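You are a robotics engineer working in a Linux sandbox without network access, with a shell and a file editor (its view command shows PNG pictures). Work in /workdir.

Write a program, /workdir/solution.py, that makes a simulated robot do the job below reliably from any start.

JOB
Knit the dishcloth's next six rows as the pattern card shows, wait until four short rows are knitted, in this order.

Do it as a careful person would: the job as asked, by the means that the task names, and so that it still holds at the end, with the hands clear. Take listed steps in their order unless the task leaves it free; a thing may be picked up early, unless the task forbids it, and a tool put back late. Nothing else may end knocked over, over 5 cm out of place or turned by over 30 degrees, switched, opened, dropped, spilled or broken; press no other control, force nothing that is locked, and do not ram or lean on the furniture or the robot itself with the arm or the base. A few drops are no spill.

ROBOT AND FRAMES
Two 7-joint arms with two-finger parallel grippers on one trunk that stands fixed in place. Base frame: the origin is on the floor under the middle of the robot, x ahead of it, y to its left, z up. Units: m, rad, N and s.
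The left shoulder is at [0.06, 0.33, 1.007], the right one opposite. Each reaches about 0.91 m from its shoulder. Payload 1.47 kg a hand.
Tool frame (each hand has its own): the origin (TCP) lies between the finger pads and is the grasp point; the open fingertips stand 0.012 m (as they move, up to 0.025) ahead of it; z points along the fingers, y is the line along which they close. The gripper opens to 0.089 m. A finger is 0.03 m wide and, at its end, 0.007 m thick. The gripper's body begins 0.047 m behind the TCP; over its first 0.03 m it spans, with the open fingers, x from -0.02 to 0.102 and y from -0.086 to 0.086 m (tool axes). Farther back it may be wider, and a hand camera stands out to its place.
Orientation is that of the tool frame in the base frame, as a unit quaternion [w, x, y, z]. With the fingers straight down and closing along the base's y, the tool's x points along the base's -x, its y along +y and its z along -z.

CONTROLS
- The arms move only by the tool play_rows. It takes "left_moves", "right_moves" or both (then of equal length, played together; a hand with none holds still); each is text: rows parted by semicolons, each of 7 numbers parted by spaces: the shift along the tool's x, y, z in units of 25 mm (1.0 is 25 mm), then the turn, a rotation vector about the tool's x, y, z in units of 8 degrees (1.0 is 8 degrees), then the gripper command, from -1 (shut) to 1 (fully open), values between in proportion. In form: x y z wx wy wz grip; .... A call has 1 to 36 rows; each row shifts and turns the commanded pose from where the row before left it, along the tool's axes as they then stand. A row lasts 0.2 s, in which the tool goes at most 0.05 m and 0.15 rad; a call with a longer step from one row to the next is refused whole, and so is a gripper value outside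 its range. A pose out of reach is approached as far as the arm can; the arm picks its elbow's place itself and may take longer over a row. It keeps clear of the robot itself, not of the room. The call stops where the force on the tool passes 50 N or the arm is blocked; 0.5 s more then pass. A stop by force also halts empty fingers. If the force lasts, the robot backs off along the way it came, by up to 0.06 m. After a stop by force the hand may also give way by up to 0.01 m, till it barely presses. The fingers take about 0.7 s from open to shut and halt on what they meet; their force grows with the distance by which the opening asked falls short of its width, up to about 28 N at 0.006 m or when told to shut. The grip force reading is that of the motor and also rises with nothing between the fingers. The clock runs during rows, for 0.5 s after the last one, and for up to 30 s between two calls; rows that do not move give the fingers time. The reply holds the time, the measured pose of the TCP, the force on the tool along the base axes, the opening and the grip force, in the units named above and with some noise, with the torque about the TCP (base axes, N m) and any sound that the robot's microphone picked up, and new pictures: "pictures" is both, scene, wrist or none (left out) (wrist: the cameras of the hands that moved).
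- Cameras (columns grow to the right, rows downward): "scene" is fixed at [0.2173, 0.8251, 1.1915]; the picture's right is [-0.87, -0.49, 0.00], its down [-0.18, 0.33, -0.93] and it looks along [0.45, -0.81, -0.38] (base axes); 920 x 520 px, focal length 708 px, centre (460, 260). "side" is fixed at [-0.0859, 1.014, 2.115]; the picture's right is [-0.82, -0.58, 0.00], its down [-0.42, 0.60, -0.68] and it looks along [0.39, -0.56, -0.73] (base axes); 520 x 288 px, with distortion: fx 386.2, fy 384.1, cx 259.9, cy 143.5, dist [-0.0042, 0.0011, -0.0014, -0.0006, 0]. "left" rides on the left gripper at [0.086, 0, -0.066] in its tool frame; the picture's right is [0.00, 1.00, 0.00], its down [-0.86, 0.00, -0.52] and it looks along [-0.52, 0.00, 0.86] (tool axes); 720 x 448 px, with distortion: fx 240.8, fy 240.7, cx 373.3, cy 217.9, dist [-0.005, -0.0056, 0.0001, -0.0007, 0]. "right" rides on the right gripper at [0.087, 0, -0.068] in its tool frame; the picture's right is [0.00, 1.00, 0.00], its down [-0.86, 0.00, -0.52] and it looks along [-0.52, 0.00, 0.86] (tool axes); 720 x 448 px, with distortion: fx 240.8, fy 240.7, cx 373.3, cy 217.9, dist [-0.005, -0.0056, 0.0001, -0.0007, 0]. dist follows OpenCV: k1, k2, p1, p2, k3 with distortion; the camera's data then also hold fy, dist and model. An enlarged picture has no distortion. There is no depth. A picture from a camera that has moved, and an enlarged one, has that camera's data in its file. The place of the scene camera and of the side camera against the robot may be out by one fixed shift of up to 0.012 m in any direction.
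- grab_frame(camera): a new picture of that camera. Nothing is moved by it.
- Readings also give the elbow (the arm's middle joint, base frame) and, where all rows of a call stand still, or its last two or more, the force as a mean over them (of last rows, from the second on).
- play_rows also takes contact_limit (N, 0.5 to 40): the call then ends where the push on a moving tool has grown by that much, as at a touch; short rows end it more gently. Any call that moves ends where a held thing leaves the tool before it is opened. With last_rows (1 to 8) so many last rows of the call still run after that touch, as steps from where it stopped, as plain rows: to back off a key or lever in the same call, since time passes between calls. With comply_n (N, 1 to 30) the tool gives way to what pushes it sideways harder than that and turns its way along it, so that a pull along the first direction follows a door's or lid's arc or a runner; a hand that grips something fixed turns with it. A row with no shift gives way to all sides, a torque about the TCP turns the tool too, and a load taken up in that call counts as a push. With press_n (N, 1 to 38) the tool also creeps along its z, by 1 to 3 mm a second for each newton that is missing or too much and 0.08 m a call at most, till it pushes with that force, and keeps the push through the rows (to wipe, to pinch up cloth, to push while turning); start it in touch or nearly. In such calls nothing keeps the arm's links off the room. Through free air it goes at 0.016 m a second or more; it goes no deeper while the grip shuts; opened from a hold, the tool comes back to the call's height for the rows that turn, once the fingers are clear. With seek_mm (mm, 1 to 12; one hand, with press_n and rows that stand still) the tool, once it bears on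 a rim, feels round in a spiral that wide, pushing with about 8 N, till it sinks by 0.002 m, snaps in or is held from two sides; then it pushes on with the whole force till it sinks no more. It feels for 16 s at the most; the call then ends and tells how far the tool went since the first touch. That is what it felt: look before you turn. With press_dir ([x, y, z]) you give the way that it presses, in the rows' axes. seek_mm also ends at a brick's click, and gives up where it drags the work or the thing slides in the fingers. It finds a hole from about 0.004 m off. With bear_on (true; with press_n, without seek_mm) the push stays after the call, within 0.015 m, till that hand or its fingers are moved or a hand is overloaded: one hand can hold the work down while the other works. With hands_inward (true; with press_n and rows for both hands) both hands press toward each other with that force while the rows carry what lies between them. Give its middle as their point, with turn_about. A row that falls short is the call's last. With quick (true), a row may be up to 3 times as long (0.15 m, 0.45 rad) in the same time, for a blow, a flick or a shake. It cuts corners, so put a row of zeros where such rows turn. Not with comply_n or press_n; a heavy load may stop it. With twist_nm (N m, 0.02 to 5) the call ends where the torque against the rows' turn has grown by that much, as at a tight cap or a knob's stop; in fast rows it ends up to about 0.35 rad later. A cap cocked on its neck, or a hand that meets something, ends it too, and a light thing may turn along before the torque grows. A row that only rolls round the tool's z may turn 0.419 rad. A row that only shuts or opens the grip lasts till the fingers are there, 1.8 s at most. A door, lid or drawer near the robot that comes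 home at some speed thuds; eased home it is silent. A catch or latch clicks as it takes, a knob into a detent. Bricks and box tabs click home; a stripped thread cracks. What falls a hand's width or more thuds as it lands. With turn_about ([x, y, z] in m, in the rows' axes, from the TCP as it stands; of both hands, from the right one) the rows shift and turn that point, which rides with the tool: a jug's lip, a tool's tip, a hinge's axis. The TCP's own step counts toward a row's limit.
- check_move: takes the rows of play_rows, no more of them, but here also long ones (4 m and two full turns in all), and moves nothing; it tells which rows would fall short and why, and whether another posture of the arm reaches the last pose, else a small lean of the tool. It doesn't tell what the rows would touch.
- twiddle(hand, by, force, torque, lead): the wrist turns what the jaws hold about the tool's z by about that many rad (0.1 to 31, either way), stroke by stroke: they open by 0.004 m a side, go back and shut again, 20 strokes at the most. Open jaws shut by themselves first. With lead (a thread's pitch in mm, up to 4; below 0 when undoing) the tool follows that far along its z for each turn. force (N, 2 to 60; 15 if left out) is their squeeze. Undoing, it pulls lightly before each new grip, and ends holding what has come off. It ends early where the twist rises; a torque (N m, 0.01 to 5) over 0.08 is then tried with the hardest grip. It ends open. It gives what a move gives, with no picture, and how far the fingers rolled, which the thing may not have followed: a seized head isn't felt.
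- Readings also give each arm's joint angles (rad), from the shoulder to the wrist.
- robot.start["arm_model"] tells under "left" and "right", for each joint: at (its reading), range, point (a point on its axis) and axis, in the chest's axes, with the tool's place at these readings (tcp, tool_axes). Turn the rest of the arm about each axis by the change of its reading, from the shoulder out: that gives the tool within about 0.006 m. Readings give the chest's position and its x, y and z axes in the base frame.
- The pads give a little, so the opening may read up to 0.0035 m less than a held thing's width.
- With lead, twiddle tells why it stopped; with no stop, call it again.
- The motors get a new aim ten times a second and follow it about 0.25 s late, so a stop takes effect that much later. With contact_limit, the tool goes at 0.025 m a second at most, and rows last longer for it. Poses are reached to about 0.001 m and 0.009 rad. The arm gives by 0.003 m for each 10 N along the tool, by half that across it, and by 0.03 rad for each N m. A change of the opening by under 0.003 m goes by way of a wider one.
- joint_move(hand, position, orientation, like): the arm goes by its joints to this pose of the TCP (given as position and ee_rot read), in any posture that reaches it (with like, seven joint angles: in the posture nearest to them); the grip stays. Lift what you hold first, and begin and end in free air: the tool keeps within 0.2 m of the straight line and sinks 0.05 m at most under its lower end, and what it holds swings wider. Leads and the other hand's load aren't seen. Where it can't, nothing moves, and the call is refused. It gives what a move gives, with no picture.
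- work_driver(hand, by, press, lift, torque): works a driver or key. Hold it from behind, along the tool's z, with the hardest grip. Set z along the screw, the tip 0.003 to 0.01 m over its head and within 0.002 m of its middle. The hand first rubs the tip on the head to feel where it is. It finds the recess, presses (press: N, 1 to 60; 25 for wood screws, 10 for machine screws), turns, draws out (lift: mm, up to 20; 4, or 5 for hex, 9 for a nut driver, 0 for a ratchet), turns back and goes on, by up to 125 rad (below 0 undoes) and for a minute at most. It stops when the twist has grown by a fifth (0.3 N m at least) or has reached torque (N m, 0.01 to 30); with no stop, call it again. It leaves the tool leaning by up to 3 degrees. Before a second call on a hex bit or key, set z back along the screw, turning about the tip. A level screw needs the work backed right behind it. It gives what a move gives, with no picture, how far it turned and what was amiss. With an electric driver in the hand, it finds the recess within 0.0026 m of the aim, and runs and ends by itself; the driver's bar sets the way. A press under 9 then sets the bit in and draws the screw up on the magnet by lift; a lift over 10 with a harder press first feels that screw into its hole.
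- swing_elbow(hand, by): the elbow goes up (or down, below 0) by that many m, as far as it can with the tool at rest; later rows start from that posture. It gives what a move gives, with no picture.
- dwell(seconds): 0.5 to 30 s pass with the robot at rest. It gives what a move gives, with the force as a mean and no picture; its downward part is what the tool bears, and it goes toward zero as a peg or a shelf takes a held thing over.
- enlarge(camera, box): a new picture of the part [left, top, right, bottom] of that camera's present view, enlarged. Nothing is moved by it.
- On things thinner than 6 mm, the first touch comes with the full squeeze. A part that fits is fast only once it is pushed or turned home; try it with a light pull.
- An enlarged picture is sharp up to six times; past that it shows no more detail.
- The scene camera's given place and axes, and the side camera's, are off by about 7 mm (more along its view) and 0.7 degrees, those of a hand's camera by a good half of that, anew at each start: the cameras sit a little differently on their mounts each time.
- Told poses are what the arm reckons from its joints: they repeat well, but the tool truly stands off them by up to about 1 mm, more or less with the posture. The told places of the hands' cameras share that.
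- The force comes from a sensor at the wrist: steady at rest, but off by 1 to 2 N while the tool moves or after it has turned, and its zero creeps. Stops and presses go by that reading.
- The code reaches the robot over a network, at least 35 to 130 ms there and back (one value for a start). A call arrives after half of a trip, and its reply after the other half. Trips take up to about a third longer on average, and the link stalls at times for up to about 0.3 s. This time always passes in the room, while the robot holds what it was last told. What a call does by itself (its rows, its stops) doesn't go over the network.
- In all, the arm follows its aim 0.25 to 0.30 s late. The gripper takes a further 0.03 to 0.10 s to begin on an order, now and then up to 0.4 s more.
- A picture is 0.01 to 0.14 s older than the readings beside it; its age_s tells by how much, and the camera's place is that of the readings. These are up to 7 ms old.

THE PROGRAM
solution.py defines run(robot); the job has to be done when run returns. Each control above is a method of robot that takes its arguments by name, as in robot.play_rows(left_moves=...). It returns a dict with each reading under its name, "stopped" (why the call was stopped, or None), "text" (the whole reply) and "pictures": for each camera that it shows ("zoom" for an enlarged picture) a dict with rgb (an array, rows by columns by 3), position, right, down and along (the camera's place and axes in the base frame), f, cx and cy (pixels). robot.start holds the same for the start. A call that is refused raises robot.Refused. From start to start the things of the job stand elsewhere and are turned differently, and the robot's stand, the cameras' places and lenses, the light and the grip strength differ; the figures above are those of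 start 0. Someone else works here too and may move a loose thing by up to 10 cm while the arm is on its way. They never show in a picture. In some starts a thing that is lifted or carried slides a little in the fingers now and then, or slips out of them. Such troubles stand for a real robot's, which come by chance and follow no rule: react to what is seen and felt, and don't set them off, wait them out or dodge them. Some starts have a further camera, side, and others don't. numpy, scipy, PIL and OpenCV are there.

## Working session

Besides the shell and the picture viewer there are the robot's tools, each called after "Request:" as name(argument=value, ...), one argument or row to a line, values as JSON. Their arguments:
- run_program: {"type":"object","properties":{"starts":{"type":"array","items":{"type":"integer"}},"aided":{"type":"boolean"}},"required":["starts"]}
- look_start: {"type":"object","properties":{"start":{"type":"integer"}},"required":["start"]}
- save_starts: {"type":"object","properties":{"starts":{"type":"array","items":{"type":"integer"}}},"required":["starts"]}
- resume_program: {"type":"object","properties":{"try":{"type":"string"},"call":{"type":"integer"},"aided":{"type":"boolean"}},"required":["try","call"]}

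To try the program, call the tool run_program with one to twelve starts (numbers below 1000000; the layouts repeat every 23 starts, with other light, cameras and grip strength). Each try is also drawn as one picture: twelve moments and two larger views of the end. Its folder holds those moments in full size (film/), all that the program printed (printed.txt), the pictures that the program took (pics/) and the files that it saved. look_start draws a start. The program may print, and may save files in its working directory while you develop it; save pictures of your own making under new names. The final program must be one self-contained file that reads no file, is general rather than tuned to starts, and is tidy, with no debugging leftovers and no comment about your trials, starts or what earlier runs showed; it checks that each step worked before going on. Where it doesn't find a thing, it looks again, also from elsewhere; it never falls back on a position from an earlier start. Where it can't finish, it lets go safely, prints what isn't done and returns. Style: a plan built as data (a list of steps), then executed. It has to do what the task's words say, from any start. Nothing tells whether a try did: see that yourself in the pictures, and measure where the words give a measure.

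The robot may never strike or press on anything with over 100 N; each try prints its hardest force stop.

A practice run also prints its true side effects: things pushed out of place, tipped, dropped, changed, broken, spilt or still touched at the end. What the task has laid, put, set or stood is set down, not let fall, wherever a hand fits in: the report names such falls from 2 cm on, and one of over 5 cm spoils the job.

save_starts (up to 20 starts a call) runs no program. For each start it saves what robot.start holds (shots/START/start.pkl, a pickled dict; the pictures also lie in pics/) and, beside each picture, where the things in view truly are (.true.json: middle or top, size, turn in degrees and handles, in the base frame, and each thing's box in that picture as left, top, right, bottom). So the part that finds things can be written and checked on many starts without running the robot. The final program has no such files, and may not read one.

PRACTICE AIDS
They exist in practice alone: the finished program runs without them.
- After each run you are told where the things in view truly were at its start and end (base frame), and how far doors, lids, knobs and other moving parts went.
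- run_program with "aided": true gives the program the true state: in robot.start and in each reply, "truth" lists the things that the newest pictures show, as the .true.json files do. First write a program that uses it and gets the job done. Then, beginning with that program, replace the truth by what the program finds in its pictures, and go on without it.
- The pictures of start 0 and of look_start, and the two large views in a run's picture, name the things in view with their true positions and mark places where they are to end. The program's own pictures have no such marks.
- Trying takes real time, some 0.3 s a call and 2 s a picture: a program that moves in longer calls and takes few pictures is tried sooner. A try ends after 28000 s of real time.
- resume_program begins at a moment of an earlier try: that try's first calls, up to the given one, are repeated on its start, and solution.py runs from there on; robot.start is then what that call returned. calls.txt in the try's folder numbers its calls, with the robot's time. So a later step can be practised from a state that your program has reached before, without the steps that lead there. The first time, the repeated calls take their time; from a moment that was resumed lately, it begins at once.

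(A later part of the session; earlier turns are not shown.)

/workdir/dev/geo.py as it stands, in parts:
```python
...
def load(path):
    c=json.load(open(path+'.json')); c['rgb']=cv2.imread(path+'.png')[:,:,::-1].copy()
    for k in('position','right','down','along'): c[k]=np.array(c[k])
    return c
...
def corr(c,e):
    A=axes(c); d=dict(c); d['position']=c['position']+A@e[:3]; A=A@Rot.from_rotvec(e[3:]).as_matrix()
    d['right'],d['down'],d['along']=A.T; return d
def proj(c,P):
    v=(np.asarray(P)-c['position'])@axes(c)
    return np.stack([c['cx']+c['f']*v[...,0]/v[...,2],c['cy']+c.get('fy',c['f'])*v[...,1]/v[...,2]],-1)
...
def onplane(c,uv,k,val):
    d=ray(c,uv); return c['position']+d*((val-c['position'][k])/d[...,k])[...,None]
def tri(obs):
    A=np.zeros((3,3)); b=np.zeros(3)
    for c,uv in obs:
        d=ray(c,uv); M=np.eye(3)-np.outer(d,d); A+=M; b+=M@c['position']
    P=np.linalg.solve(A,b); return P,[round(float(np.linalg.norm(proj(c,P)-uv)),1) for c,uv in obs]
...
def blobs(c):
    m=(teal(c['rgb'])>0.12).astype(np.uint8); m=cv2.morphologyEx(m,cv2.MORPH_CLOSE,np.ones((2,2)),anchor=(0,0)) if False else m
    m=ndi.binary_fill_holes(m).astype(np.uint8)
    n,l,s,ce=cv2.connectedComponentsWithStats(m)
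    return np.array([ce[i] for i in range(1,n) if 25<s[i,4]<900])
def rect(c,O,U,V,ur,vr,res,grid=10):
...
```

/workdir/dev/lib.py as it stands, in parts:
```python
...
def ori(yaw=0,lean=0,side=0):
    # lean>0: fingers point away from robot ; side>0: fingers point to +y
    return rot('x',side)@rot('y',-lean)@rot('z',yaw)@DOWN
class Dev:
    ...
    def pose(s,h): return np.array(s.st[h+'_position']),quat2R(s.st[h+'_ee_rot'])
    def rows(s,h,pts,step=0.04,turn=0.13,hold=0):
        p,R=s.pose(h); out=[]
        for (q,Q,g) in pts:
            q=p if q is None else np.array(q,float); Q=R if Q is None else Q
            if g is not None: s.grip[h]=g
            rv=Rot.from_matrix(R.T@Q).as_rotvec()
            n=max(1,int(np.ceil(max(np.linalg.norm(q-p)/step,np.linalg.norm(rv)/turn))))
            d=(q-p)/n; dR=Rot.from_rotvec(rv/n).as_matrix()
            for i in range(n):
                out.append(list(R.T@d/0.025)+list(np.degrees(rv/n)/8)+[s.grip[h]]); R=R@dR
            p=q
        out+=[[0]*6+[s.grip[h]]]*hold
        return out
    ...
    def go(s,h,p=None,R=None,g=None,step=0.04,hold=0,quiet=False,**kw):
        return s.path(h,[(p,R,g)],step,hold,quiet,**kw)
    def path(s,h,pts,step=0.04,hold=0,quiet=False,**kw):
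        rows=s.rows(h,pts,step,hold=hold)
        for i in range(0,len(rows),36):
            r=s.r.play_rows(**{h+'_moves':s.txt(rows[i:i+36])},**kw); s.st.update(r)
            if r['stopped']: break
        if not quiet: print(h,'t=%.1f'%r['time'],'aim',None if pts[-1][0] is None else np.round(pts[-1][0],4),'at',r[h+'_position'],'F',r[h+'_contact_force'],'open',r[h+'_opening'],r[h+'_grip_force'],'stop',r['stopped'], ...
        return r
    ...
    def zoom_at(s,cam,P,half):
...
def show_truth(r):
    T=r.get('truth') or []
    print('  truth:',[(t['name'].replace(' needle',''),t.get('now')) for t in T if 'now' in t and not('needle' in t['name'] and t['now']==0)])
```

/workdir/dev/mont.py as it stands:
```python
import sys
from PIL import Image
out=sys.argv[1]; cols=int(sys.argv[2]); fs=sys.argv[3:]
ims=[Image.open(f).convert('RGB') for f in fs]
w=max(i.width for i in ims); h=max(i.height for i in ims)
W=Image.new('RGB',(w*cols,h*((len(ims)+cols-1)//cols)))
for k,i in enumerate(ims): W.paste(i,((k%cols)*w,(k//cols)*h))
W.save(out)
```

View /workdir/pics/a.png

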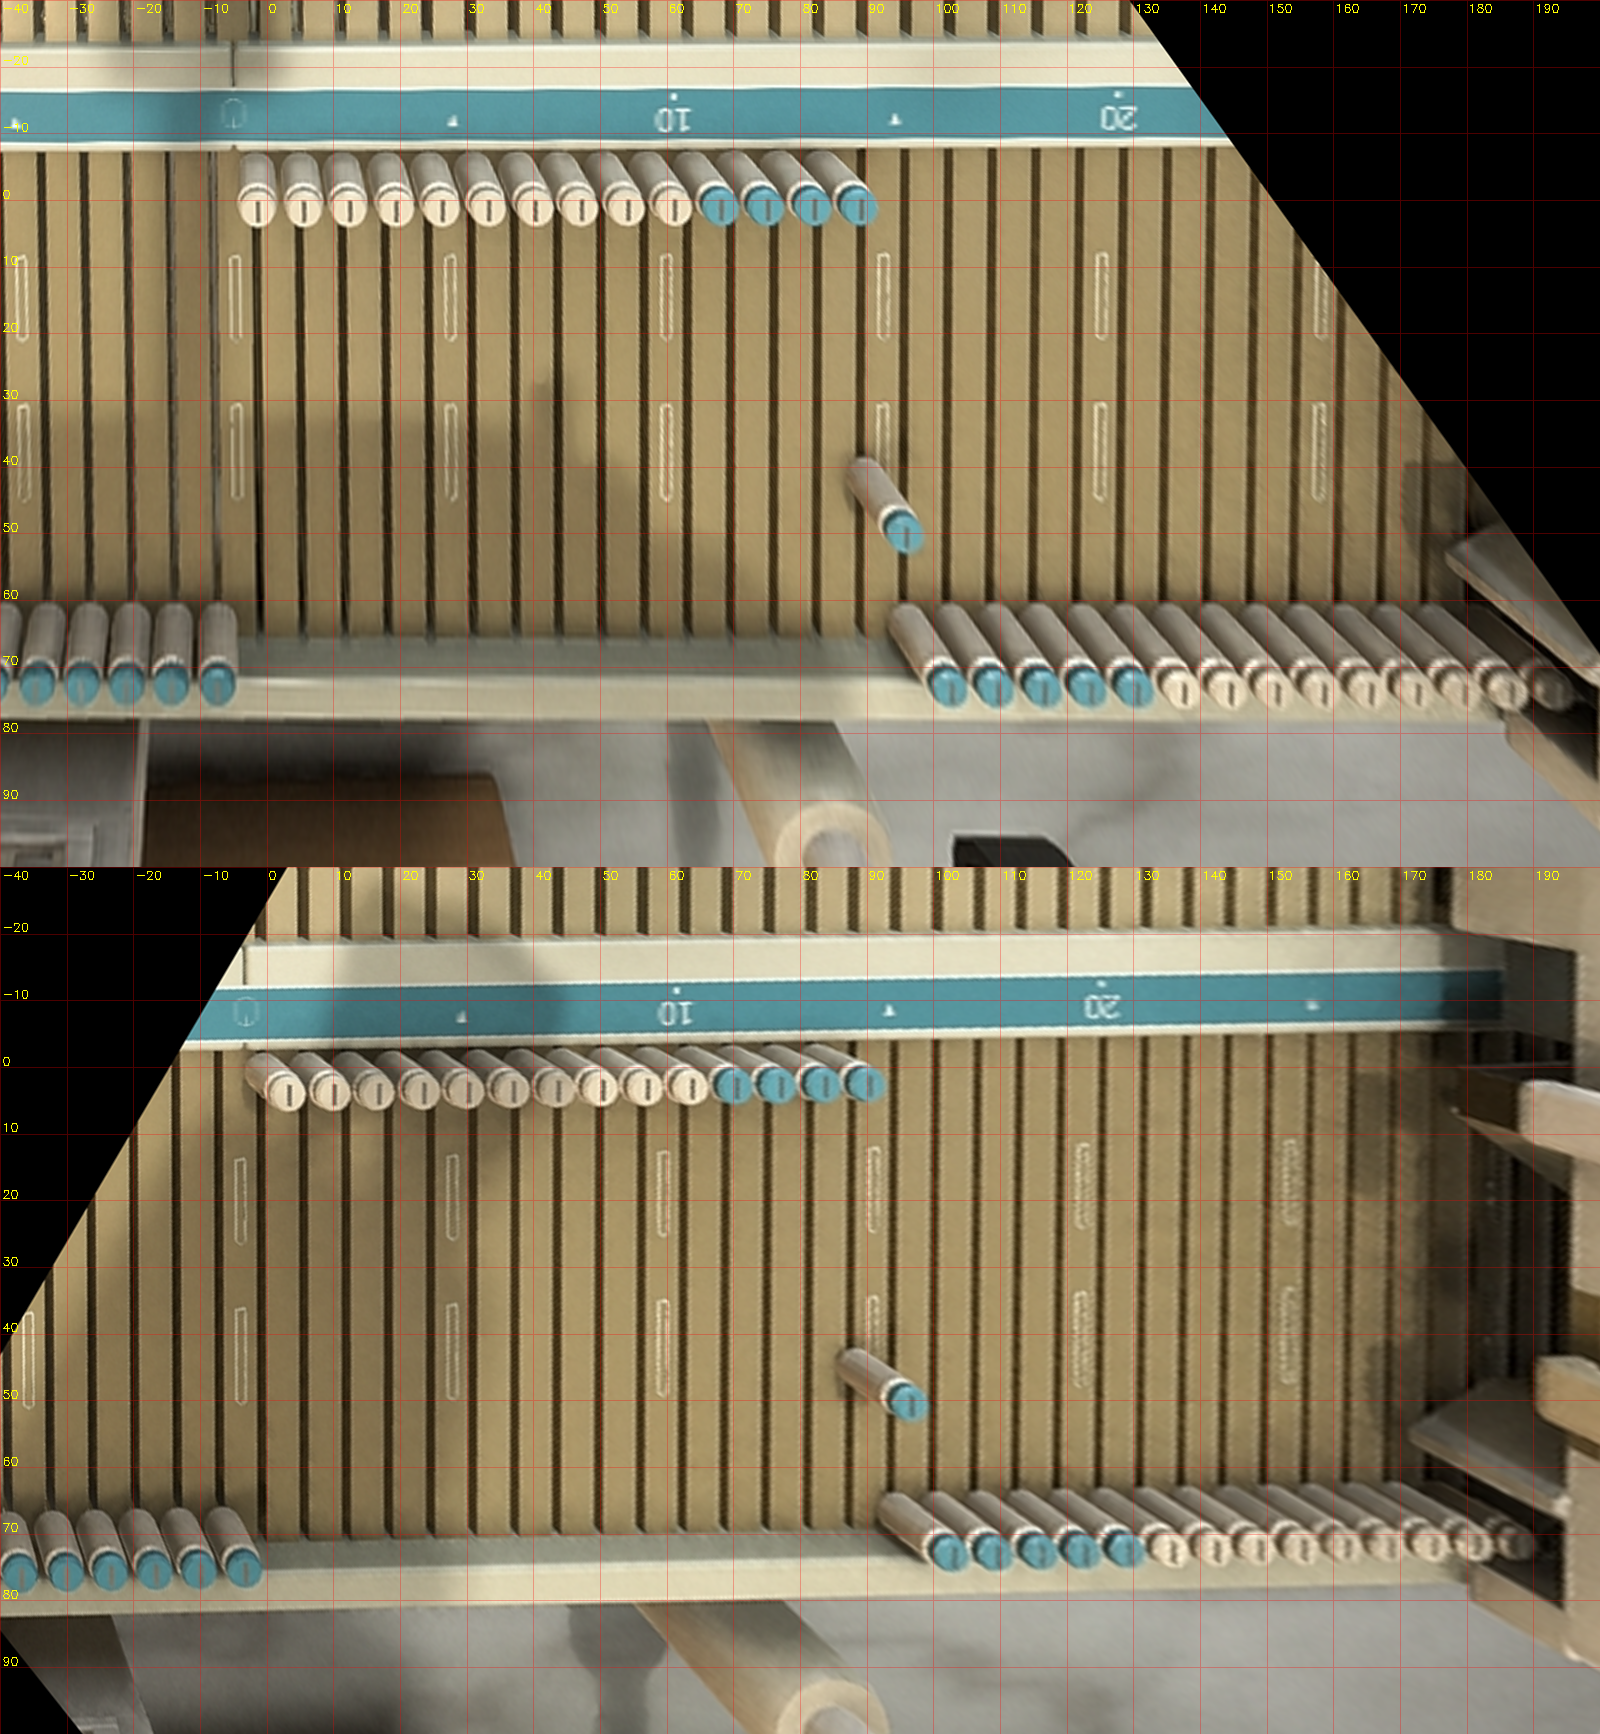

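```bash
cd /workdir; cat > dev/fit1.py <<'EOF'
import sys; sys.path.insert(0,'dev')
from geo import *
cs=[load('runs/004_start3/pics/%03d_zoom'%i) for i in (19,22,24,26,29,32,35)]
def model(p):
    xa,ym,z,B=p[:4]; P=[]
    for n in range(-9,1): P.append([xa,ym+(n-.5)*.0065,z])
    for n in range(11,15): P.append([xa-.0695,ym+(n-.5)*.0065,z])
    P.append([xa-B,ym+14.5*.0065,z])
    for n in range(16,21): P.append([xa,ym+(n-.5)*.0065,z])
    return np.array(P)
bl=[blobs(c) for c in cs]
obs=[]
for k,c in enumerate(cs):
    best=(-1,)
    for z in np.arange(.79,.83,.001):
        Q=onplane(c,bl[k],2,z); M=model([0,0,z,.021])
        for q in Q:
            for j in (10,13,14):
                t=q-M[j]; D=np.linalg.norm((M+t)[:,None]-Q[None],axis=2)
                s=np.exp(-(D.min(1)/.002)**2).sum()
                if s>best[0]: best=(s,z,t,D)
    print(k,best[:3]); D=best[3]
    obs+=[(k,j,bl[k][D[j].argmin()]) for j in range(len(D)) if D[j].min()<.0028]
p=np.r_[best[2][:2],best[1],.021,np.zeros(6)]
def res(p):
    M=model(p); cc=[corr(c,p[4:]) for c in cs]
    return np.r_[np.concatenate([proj(cc[k],M[j])-u for k,j,u in obs]),p[4:7]/.01,p[7:]/.02]
r=least_squares(res,p,loss='soft_l1',x_scale=1e-3); p=r.x; print(len(obs),np.round(p*1000,2).tolist(),np.sqrt(np.mean(r.fun**2)))
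for k in range(len(cs)): print(k,np.round(r.fun[:-6].reshape(-1,2)[[o[0]==k for o in obs]].mean(0),2),np.round(r.fun[:-6].reshape(-1,2)[[o[0]==k for o in obs]].std(0),2))
np.save('dev/r3.npy',p)
cc=[corr(c,p[4:]) for c in cs]
O=[0.625,-0.05,p[2]]
a=rect(cc[1],O,[0,1,0],[1,0,0],(-40,200),(-30,100),0.25)
b=rect(cc[5],O,[0,1,0],[1,0,0],(-40,200),(-30,100),0.25)
c=corr(load('runs/004_start3/pics/033_zoom'),p[4:])
e=rect(c,[0.625,0.226-0.105,0.8],[1,0,0],[0,0,-1],(-40,104),(-50,10),0.15)
cv2.imwrite('pics/a.png',np.vstack([a,b,e]))
EOF
python3 dev/fit1.py
```

```text
0 (np.float64(13.71278671598033), np.float64(0.809), array([ 0.68606083, -0.04967331,  0.        ]))
1 (np.float64(17.461502840235326), np.float64(0.807), array([ 0.68536759, -0.04987118,  0.        ]))
2 (np.float64(14.334300106484744), np.float64(0.806), array([ 0.68323034, -0.05038363,  0.        ]))
3 (np.float64(15.515700364223791), np.float64(0.809), array([ 0.68707623, -0.05365887,  0.        ]))
4 (np.float64(12.716635630258484), np.float64(0.808), array([ 0.68874802, -0.0560918 ,  0.        ]))
5 (np.float64(12.468624200462532), np.float64(0.808), array([ 0.6886445 , -0.05548714,  0.        ]))
6 (np.float64(13.662666092874092), np.float64(0.809), array([ 0.68598749, -0.05025679,  0.        ]))
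118 [692.07, -50.61, 803.68, 22.46, -0.31, 1.16, 7.55, -4.32, -0.94, 5.92] 0.5971819602345714
0 [-0.58 -0.02] [0.36 0.14]
1 [-0.18 -0.06] [0.29 0.1 ]
2 [ 0.04 -0.2 ] [0.31 0.41]
3 [-0.57  0.02] [0.75 0.2 ]
4 [1.09 0.7 ] [0.23 0.26]
5 [-0.38 -0.54] [0.27 0.31]
6 [0.99 0.16] [0.32 0.11]
```

View /workdir/pics/a.png

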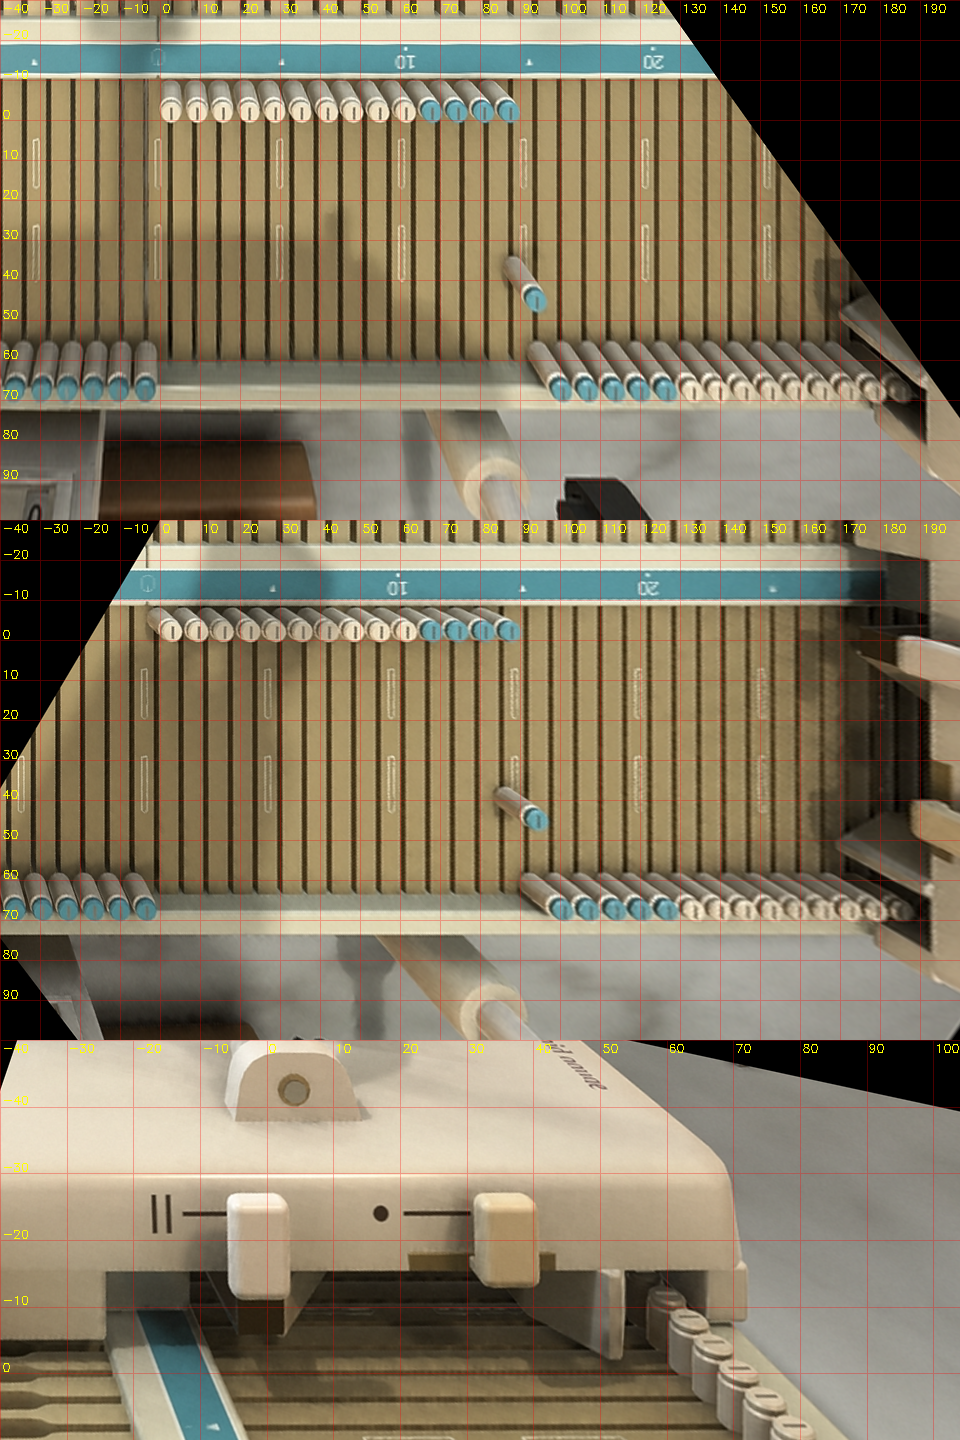

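```bash
cd /workdir; cat > dev/fit2.py <<'EOF'
import sys; sys.path.insert(0,'dev')
from geo import *
def sc(s,M):
    c=load(f'shots/{s}/pics/000_scene'); c['position']=c['position']-np.array([*M,0]); return c
c5,c7,c9=sc(5,(.575,.05)),sc(7,(.625,.05)),sc(9,(.625,-.05))
print('tip',tri([(c5,np.array([1406-920,1083-1040])),(c7,np.array([1414-920,66])),(c9,np.array([1373-920,564-520]))]))
print('mastbox',tri([(c5,np.array([1336-920,1087-1040])),(c7,np.array([1356-920,68])),(c9,np.array([1285-920,576-520]))]))
print('feeder',tri([(c5,np.array([1356-920,1350-1040])),(c7,np.array([1349-920,325])),(c9,np.array([1371-920,829-520]))]))
print('dial',tri([(c5,np.array([1321-920,1327-1040])),(c7,np.array([1318-920,298])),(c9,np.array([1328-920,815-520]))]))
p=np.load('dev/r3.npy')
c=corr(load('runs/003_start3/pics/003_zoom'),p[4:]); c['position']=c['position']-[.625,-.05,0]
c2=corr(load('runs/004_start3/pics/018_right'),p[4:]); c2['position']=c2['position']-[.625,-.05,0]
for z in (.815,.82,.825,.83): print('trip',onplane(c,np.array([1082-720,170]),2,z))
ims=[]
for i in (40,43):
    c=load('runs/004_start3/pics/%03d_zoom'%i)
    ims.append(rect(c,[.625,.226,.826],[0,1,0],[1,0,0],(-140,140),(-150,80),0.35,20))
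cv2.imwrite('pics/a.png',np.hstack(ims))
EOF
python3 dev/fit2.py
cat > dev/e3.py <<'EOF'
def run(robot):
    d=Dev(robot)
    M=np.array([t for t in robot.start['truth'] if t['name']=='knitting machine'][0]['centre']); M[2]=0
    CORNER=np.array([0.015,0,0.025])
    def at(p,R): return M+p-R@CORNER
    R=ori(0,25)
    d.go('left',M+[-0.25,0.35,1.0],ori(),g=-1)
    h='right'
    d.go(h,at([-0.1,0.0,0.88],R),R,g=-1,hold=2)
    d.go(h,at([0.03,0.04,0.815],R),R,hold=2)
    d.zoom_at(h,M+[0.03,0.04,0.81],0.04)
    r=d.go(h,at([0.03,0.04,0.785],R),R,step=0.001,contact_limit=3); print(r['text'])
    print('corner',np.array(r[h+'_position'])+R@CORNER-M)
    d.zoom_at(h,M+[0.03,0.04,0.80],0.04)
    d.zoom_at('scene',M+[0.03,0.04,0.82],0.04)
    r=d.go(h,at([0.03,0.04,0.815],R),R)
    r=d.go(h,at([0.053,0.094,0.815],R),R)
    r=d.go(h,at([0.053,0.094,0.7975],R),R,step=0.002,contact_limit=3,pictures='wrist'); show_truth(r)
    d.zoom_at('scene',M+[0.05,0.09,0.82],0.04)
    d.zoom_at(h,M+[0.05,0.09,0.80],0.04)
    for x in (0.045,0.035,0.025,0.015,0.008,0.004):
        r=d.go(h,at([x,0.094,0.7975],R),R,step=0.003,contact_limit=12)
    r=d.go(h,at([-0.005,0.094,0.7975],R),R,step=0.001,contact_limit=8,pictures='both'); show_truth(r)
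    print('corner',np.array(r[h+'_position'])+R@CORNER-M)
    d.zoom_at('scene',M+[0.0,0.09,0.82],0.04)
    d.path(h,[(at([0.008,0.094,0.80],R),R,None),(at([0.008,0.094,0.83],R),R,None),(M+[0.0,0.03,0.88],ori(0,15),1)],hold=3)
    r=d.zoom_at(h,M+[0.03,0.05,0.80],0.1); print(r['truth'])
EOF
cat dev/lib.py dev/e3.py > solution.py
```

```text
tip (array([-0.04267363,  0.07550767,  1.21271428]), [8.4, 3.7, 4.8])
mastbox (array([0.11467559, 0.06675182, 1.18671187]), [7.8, 4.4, 3.4])
feeder (array([-0.08876029,  0.26051036,  0.82359713]), [6.1, 4.5, 1.7])
dial (array([-0.02054994,  0.27057633,  0.84702809]), [5.6, 3.0, 3.1])
trip [ 0.07987815 -0.09178754  0.815     ]
trip [ 0.07079578 -0.09214453  0.82      ]
trip [ 0.06171342 -0.09250153  0.825     ]
trip [ 0.05263105 -0.09285853  0.83      ]
```

View /workdir/pics/a.png

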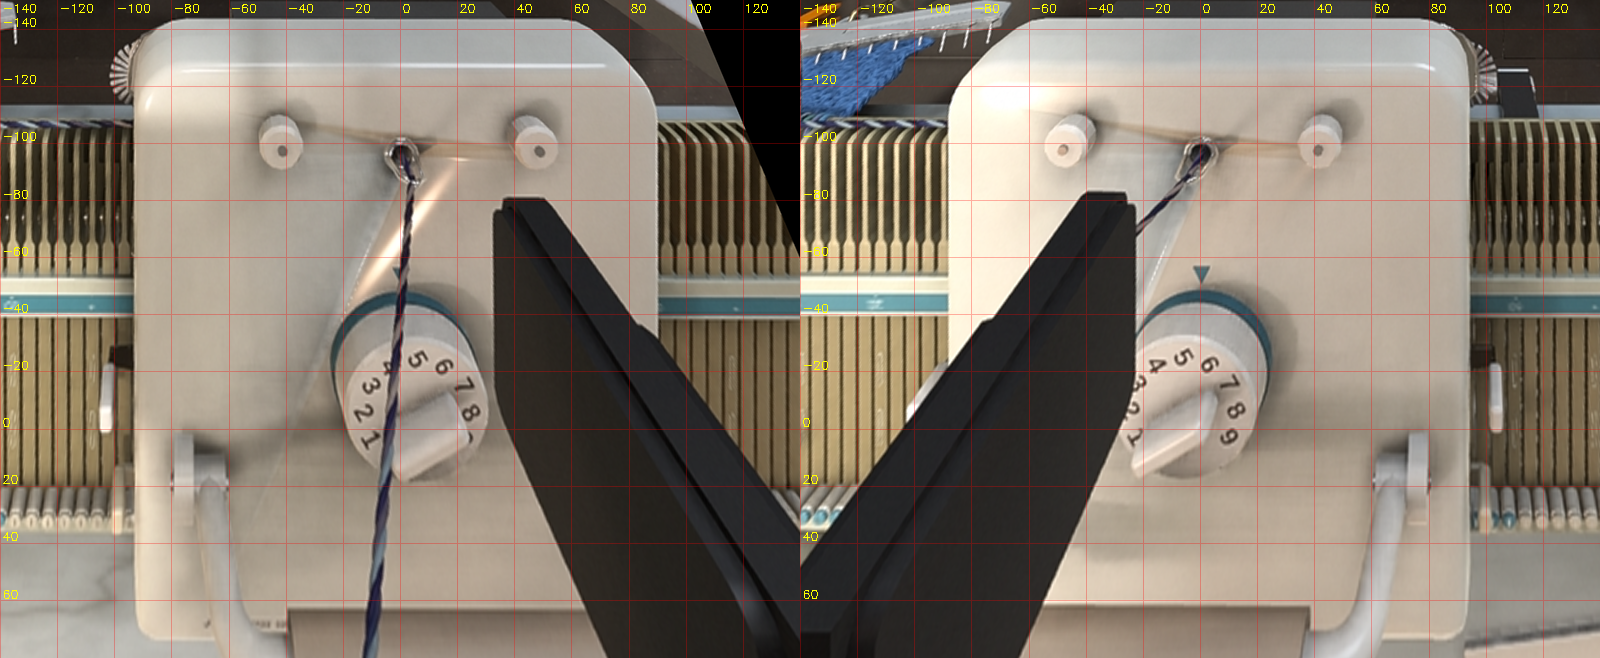

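Request:
run_program(
  starts=[3],
  aided=true,
)

```text
start 3: the program ran to its end; ended at 28 s after 22 calls; force stops 0; side effects: comb clip on the floor; picture: runs/005_start3/film.png
truly, at the start (base frame, m): knitting machine middle [0.625, -0.05, 0.736], turned -90.0 degrees; stitch dial middle [0.601, 0.226, 0.834], turned to 120.0 degrees (shut 0.0, open 240.0); carriage handle middle [0.637, 0.226, 0.861], turned to 0.0 degrees (shut 0.0, open 80.0); carriage middle [0.594, 0.226, 0.813], slid to -0.276 (shut -0.44, open 0.44); twenty-fourth right needle middle [0.656, -0.203, 0.795], slid to 0.0 (shut 0.0, open 0.07); twenty-fifth right needle middle [0.656, -0.209, 0.795], slid to 0.0 (shut 0.0, open 0.07); twenty-third right needle middle [0.656, -0.196, 0.795], slid to 0.0 (shut 0.0, open 0.07); twenty-sixth right needle middle [0.656, -0.216, 0.795], slid to 0.0 (shut 0.0, open 0.07); twenty-second right needle middle [0.656, -0.19, 0.795], slid to 0.0 (shut 0.0, open 0.07); twenty-seventh right needle middle [0.656, -0.222, 0.795], slid to 0.0 (shut 0.0, open 0.07); twenty-first right needle middle [0.656, -0.183, 0.795], slid to 0.0 (shut 0.0, open 0.07); twenty-eighth right needle middle [0.656, -0.229, 0.795], slid to 0.0 (shut 0.0, open 0.07); twentieth right needle middle [0.656, -0.177, 0.795], slid to 0.0 (shut 0.0, open 0.07); twenty-ninth right needle middle [0.656, -0.235, 0.795], slid to 0.0 (shut 0.0, open 0.07); nineteenth right needle middle [0.656, -0.17, 0.795], slid to 0.0 (shut 0.0, open 0.07); thirtieth right needle middle [0.656, -0.242, 0.795], slid to 0.0 (shut 0.0, open 0.07)
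truly, at the end (base frame, m): knitting machine middle [0.625, -0.05, 0.736], turned -90.0 degrees; fifth left needle middle [0.586, -0.021, 0.795], slid to 0.0695 (shut 0.0, open 0.07); sixth left needle middle [0.586, -0.014, 0.795], slid to 0.0695 (shut 0.0, open 0.07); fourth left needle middle [0.586, -0.027, 0.795], slid to 0.0695 (shut 0.0, open 0.07); seventh left needle middle [0.586, -0.008, 0.795], slid to 0.0695 (shut 0.0, open 0.07); third left needle middle [0.586, -0.034, 0.795], slid to 0.0695 (shut 0.0, open 0.07); eighth left needle middle [0.586, -0.001, 0.795], slid to 0.0695 (shut 0.0, open 0.07); second left needle middle [0.586, -0.04, 0.795], slid to 0.0695 (shut 0.0, open 0.07); first right needle middle [0.656, -0.053, 0.795], slid to 0.0 (shut 0.0, open 0.07); ninth left needle middle [0.586, 0.005, 0.795], slid to 0.0695 (shut 0.0, open 0.07); first left needle middle [0.586, -0.047, 0.795], slid to 0.0695 (shut 0.0, open 0.07); tenth left needle middle [0.586, 0.012, 0.795], slid to 0.0695 (shut 0.0, open 0.07); second right needle middle [0.656, -0.06, 0.795], slid to 0.0 (shut 0.0, open 0.07); eleventh left needle middle [0.586, 0.018, 0.795], slid to 0.0695 (shut 0.0, open 0.07); third right needle middle [0.656, -0.066, 0.795], slid to 0.0 (shut 0.0, open 0.07); twelfth left needle middle [0.586, 0.025, 0.795], slid to 0.0695 (shut 0.0, open 0.07)
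truly, parts that move: stitch dial turns from 0 (shut) to 240 (open) degrees: 120 at the start, 120 to 120 on the way, 120 at the end; carriage handle turns from 0 (shut) to 80 (open) degrees: 0 at the start, 0 to 0 on the way, 0 at the end; carriage slides from -440 (shut) to 440 (open) mm: -276 at the start, -276 to -276 on the way, -276 at the end; twenty-fourth right needle slides from 0 (shut) to 70 (open) mm: 0 at the start, 0 to 0 on the way, 0 at the end; twenty-fifth right needle slides from 0 (shut) to 70 (open) mm: 0 at the start, 0 to 0 on the way, 0 at the end; twenty-third right needle slides from 0 (shut) to 70 (open) mm: 0 at the start, 0 to 0 on the way, 0 at the end; twenty-sixth right needle slides from 0 (shut) to 70 (open) mm: 0 at the start, 0 to 0 on the way, 0 at the end; twenty-second right needle slides from 0 (shut) to 70 (open) mm: 0 at the start, 0 to 0 on the way, 0 at the end
, 'handles': [[0.623, -0.014, 0.8]], 'moves': 'slides', 'axis': [-1.0, 0.0, 0.0], 'now': 0.0695, 'shut_open': [0.0, 0.07]}, {'name': 'fourth left needle', 'centre': [0.586, -0.027, 0.795], 'handles': [[0.623, -0.027, 0.8]], 'moves': 'slides', 'axis': [-1.0, 0.0, 0.0], 'now': 0.0695, 'shut_open': [0.0, 0.07]}, {'name': 'seventh left needle', 'centre': [0.586, -0.008, 0.795], 'handles': [[0.623, -0.008, 0.8]], 'moves': 'slides', 'axis': [-1.0, 0.0, 0.0], 'now': 0.0695, 'shut_open': [0.0, 0.07]}, {'name': 'third left needle', 'centre': [0.586, -0.034, 0.795], 'handles': [[0.623, -0.034, 0.8]], 'moves': 'slides', 'axis': [-1.0, 0.0, 0.0], 'now': 0.0695, 'shut_open': [0.0, 0.07]}, {'name': 'eighth left needle', 'centre': [0.586, -0.001, 0.795], 'handles': [[0.623, -0.001, 0.8]], 'moves': 'slides', 'axis': [-1.0, 0.0, 0.0], 'now': 0.0695, 'shut_open': [0.0, 0.07]}, {'name':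 'second left needle', 'centre': [0.586, -0.04, 0.795], 'handles': [[0.623, -0.04, 0.8]], 'moves': 'slides', 'axis': [-1.0, 0.0, 0.0], 'now': 0.0695, 'shut_open': [0.0, 0.07]}, {'name': 'first right needle', 'centre': [0.656, -0.053, 0.795], 'handles': [[0.692, -0.053, 0.8]], 'moves': 'slides', 'axis': [-1.0, 0.0, 0.0], 'now': 0.0, 'shut_open': [0.0, 0.07]}, {'name': 'ninth left needle', 'centre': [0.586, 0.005, 0.795], 'handles': [[0.623, 0.005, 0.8]], 'moves': 'slides', 'axis': [-1.0, 0.0, 0.0], 'now': 0.0695, 'shut_open': [0.0, 0.07]}, {'name': 'first left needle', 'centre': [0.586, -0.047, 0.795], 'handles': [[0.623, -0.047, 0.8]], 'moves': 'slides', 'axis': [-1.0, 0.0, 0.0], 'now': 0.0695, 'shut_open': [0.0, 0.07]}, {'name': 'tenth left needle', 'centre': [0.586, 0.012, 0.795], 'handles': [[0.623, 0.012, 0.8]], 'moves': 'slides', 'axis': [-1.0, 0.0, 0.0], 'now': 0.0695, 'shut_open': [0.0, 0.07]}, {'name': 'second right needle', 'centre': [0.656, -0.06, 0.795], 'handles': [[0.692, -0.06, 0.8]], 'moves': 'slides', 'axis': [-1.0, 0.0, 0.0], 'now': 0.0, 'shut_open': [0.0, 0.07]}, {'name': 'eleventh left needle', 'centre': [0.586, 0.018, 0.795], 'handles': [[0.623, 0.018, 0.8]], 'moves': 'slides', 'axis': [-1.0, 0.0, 0.0], 'now': 0.0695, 'shut_open': [0.0, 0.07]}, {'name': 'third right needle', 'centre': [0.656, -0.066, 0.795], 'moves': 'slides', 'axis': [-1.0, 0.0, 0.0], 'now': 0.0, 'shut_open': [0.0, 0.07]}, {'name': 'twelfth left needle', 'centre': [0.586, 0.025, 0.795], 'handles': [[0.623, 0.025, 0.8]], 'moves': 'slides', 'axis': [-1.0, 0.0, 0.0], 'now': 0.0695, 'shut_open': [0.0, 0.07]}]
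```

```bash
cd /workdir; cut -c1-260 runs/005_start3/printed.txt | grep -v "^left_\|^chest"; cd runs/005_start3/pics; ls *zoom.png | tr '\n' ' '; python3 /workdir/dev/mont.py /workdir/pics/a.png 3 *zoom.png; python3 -c "
from PIL import Image
i=Image.open('/workdir/pics/a.png'); i.resize((i.width*2//3,i.height*2//3)).save('/workdir/pics/a.png')"; ls ../film
```

```text
left t=1.8 aim [0.375 0.3   1.   ] at [0.3747, 0.3009, 1.0] F [0.0, -0.3, 0.3] open 0.0 19.9 stop None []
right t=3.9 aim [ 0.528 -0.05   0.909] at [0.5279, -0.0498, 0.9092] F [0.1, 0.6, 0.0] open 0.0 23.0 stop None []
right t=5.7 aim [ 0.658 -0.01   0.844] at [0.6589, -0.0102, 0.8436] F [0.3, 0.4, 0.0] open 0.0 22.5 stop None []
right t=11.1 aim [ 0.658 -0.01   0.814] at [0.6588, -0.0095, 0.8237] F [-0.1, -0.2, 0.5] open 0.0 23.0 stop stopped in row 24 (right hand): the force on the tool changed by as much as was asked; the commanded pose now lies on the row's line, as far along as th
time: 11.1
right_position: [0.6588, -0.0095, 0.8237]
right_ee_rot: [0.215, -0.001, 0.977, 0.001]
right_contact_force: [-0.1, -0.2, 0.5]
right_ft_torque: [0.01, 0.0, 0.0]
right_opening: 0.0
right_grip_force: 23.0
right_joint angles: [2.955, -0.953, -2.155, 1.593, -1.346, 0.913, -1.847]
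right_elbow: [0.3188, -0.3339, 1.153]
right joints allow a turn about the tool's z of: [4.887, -1.222]
stopped in row 24 (right hand): the force on the tool changed by as much as was asked; the commanded pose now lies on the row's line, as far along as the tool got
corner [0.03077084 0.0405     0.79470303]
right t=12.0 aim [ 0.658 -0.01   0.844] at [0.6575, -0.0107, 0.8434] F [-0.1, -0.2, 0.3] open 0.0 22.5 stop None []
right t=13.0 aim [0.681 0.044 0.844] at [0.6817, 0.0444, 0.8451] F [0.2, -0.5, 0.5] open 0.0 22.4 stop None []
right t=15.6 aim [0.681  0.044  0.8265] at [0.6818, 0.0441, 0.8256] F [0.1, 0.0, 0.1] open 0.0 23.3 stop None []
  truth: [('fifteenth left', 0.0225), ('right slip lever', 0.0)]
right t=16.9 aim [0.673  0.044  0.8265] at [0.673, 0.0439, 0.8268] F [-0.1, 0.1, 0.3] open 0.0 23.0 stop None ['heard: thud']
right t=18.3 aim [0.663  0.044  0.8265] at [0.6625, 0.0449, 0.8258] F [-0.2, 0.0, -0.1] open 0.0 22.8 stop None []
right t=19.7 aim [0.653  0.044  0.8265] at [0.6539, 0.0432, 0.8274] F [0.7, -0.2, 0.0] open 0.0 21.9 stop None []
right t=21.1 aim [0.643  0.044  0.8265] at [0.6426, 0.0444, 0.8261] F [-0.2, -0.1, 0.0] open 0.0 22.0 stop None []
right t=22.3 aim [0.636  0.044  0.8265] at [0.6358, 0.0445, 0.8257] F [0.2, 0.0, 0.2] open 0.0 22.7 stop None []
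right t=23.3 aim [0.632  0.044  0.8265] at [0.6328, 0.0427, 0.8272] F [0.1, 0.1, 0.2] open 0.0 23.0 stop None []
right t=25.8 aim [0.623  0.044  0.8265] at [0.6299, 0.0429, 0.8287] F [1.5, 0.5, 1.1] open 0.0 22.8 stop stopped in row 10 (right hand): the force on the tool changed by as much as was asked; the commanded pose now lies on the row's line, as far along as the t
  truth: [('fifteenth left', 0.0695), ('fourteenth left', 0.0695), ('thirteenth left', 0.0695), ('twelfth left', 0.0695), ('eleventh left', 0.0695), ('tenth left', 0.0695), ('ninth left', 0.0695)]
corner [0.00187084 0.0929     0.79970303]
right t=27.9 aim [ 0.625 -0.02   0.88 ] at [0.625, -0.0196, 0.879] F [-0.2, -0.1, 0.2] open 0.0888 0.1 stop None []
[{'name': 'knitting machine', 'centre': [0.625, -0.05, 0.736], 'size': [1.075, 0.153, 0.129], 'yaw': -90.0, 'tilt': 0, 'foot_top_z': [0.671, 0.8]}, {'name': 'fifth left needle', 'centre': [0.586, -0.021, 0.795], 'handles': [[0.623, -0.021, 0.8]], 'moves': 'sli
005_zoom.png 008_zoom.png 009_zoom.png 013_zoom.png 014_zoom.png 024_zoom.png 026_zoom.png 00_0s.png
01_6s.png
02_6s.png
03_11s.png
04_11s.png
05_17s.png
06_17s.png
07_22s.png
08_22s.png
09_26s.png
10_26s.png
11_28s.png
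```

View /workdir/pics/a.png

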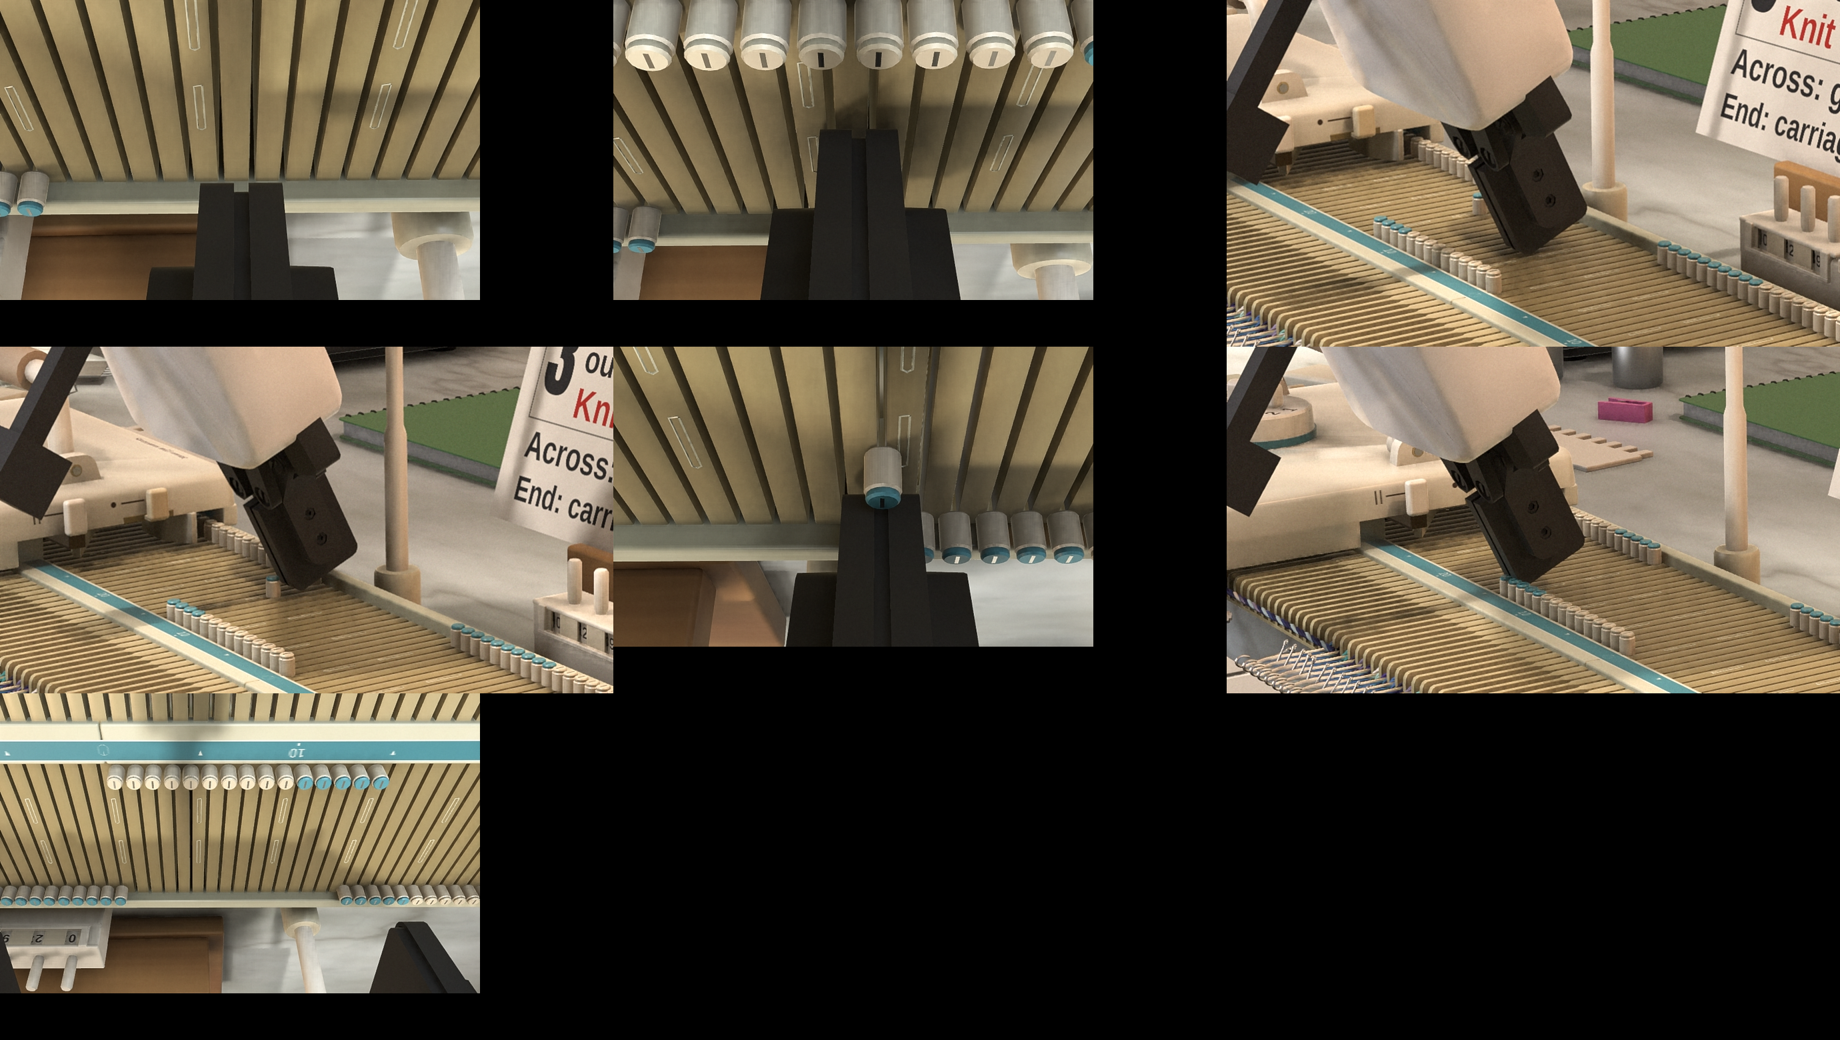

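View /workdir/runs/005_start3/film.png

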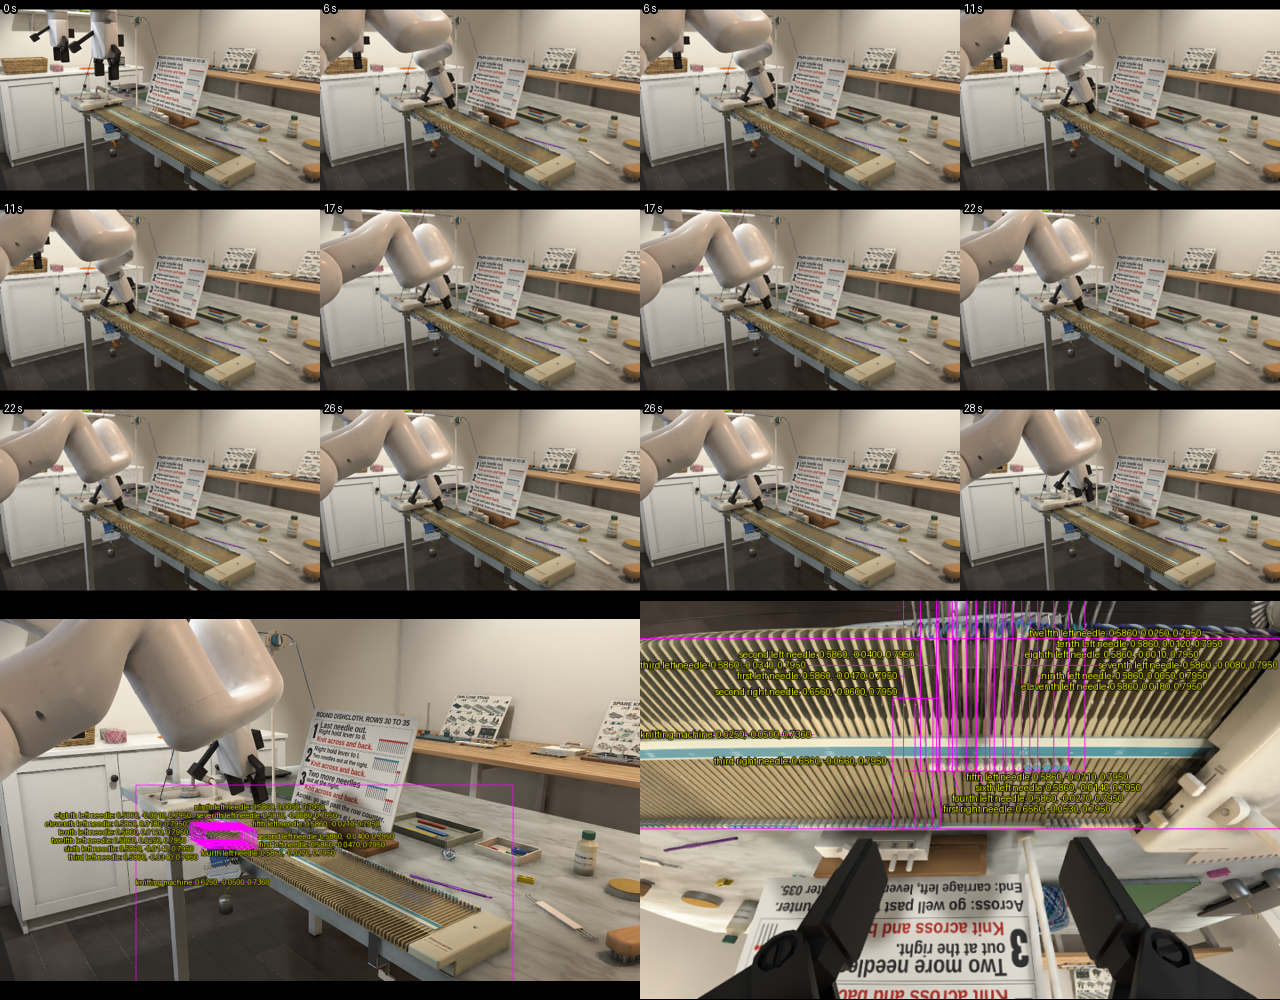

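```bash
cd /workdir; python3 - <<'EOF'
s=open('dev/lib.py').read()
s=s.replace("""    def rows(s,h,pts,step=0.04,turn=0.13,hold=0):
        p,R=s.pose(h); out=[]""","""    def rows(s,h,pts,step=0.04,turn=0.13,hold=0):
        if not hasattr(s,'cmd'): s.cmd={}
        p,R=s.cmd.get(h) or s.pose(h); out=[]""")
s=s.replace("""        out+=[[0]*6""","""        s.end=(p,R)
        out+=[[0]*6""")
s=s.replace("""        if not quiet:""","""        s.cmd[h]=s.pose(h) if r['stopped'] or np.linalg.norm(s.pose(h)[0]-s.end[0])>0.008 else s.end
        if not quiet:""")
s=s.replace("'stop',r['stopped'],","'stop',(r['stopped'] or '')[:70],")
open('dev/lib.py','w').write(s)
EOF
cat > dev/e4.py <<'EOF'
def run(robot):
    d=Dev(robot)
    M=np.array([t for t in robot.start['truth'] if t['name']=='knitting machine'][0]['centre']); M[2]=0
    CORNER=np.array([0.015,0,0.025])
    def at(p,R): return M+p-R@CORNER
    def comb():
        r=d.zoom_at('scene',M+[-0.07,0.04,0.71],0.11)
        print('   ',[t for t in r['truth'] if 'needle' not in t['name'] and 'latch' not in t['name'] and 'machine' not in t['name'] and 'moves' not in t])
    R=ori(0,25)
    d.go('left',M+[-0.25,0.35,1.0],ori(),g=-1); comb()
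    h='right'
    d.go(h,at([-0.1,0.0,0.88],R),R,g=-1,hold=2)
    r=d.go(h,at([0.053,0.094,0.83],R),R)
    r=robot.dwell(seconds=20); print([l for l in r['text'].split('\n') if 'heard' in l]); comb()
    r=d.go(h,at([0.053,0.094,0.7975],R),R,step=0.002,contact_limit=3); comb()
    r=robot.dwell(seconds=5); print([l for l in r['text'].split('\n') if 'heard' in l]); comb()
    for x in (0.049,0.045,0.035,0.02,0.004):
        r=d.go(h,at([x,0.094,0.7975],R),R,step=0.001,contact_limit=12); comb()
EOF
cat dev/lib.py dev/e4.py > solution.py
```

```text
(no output)
```

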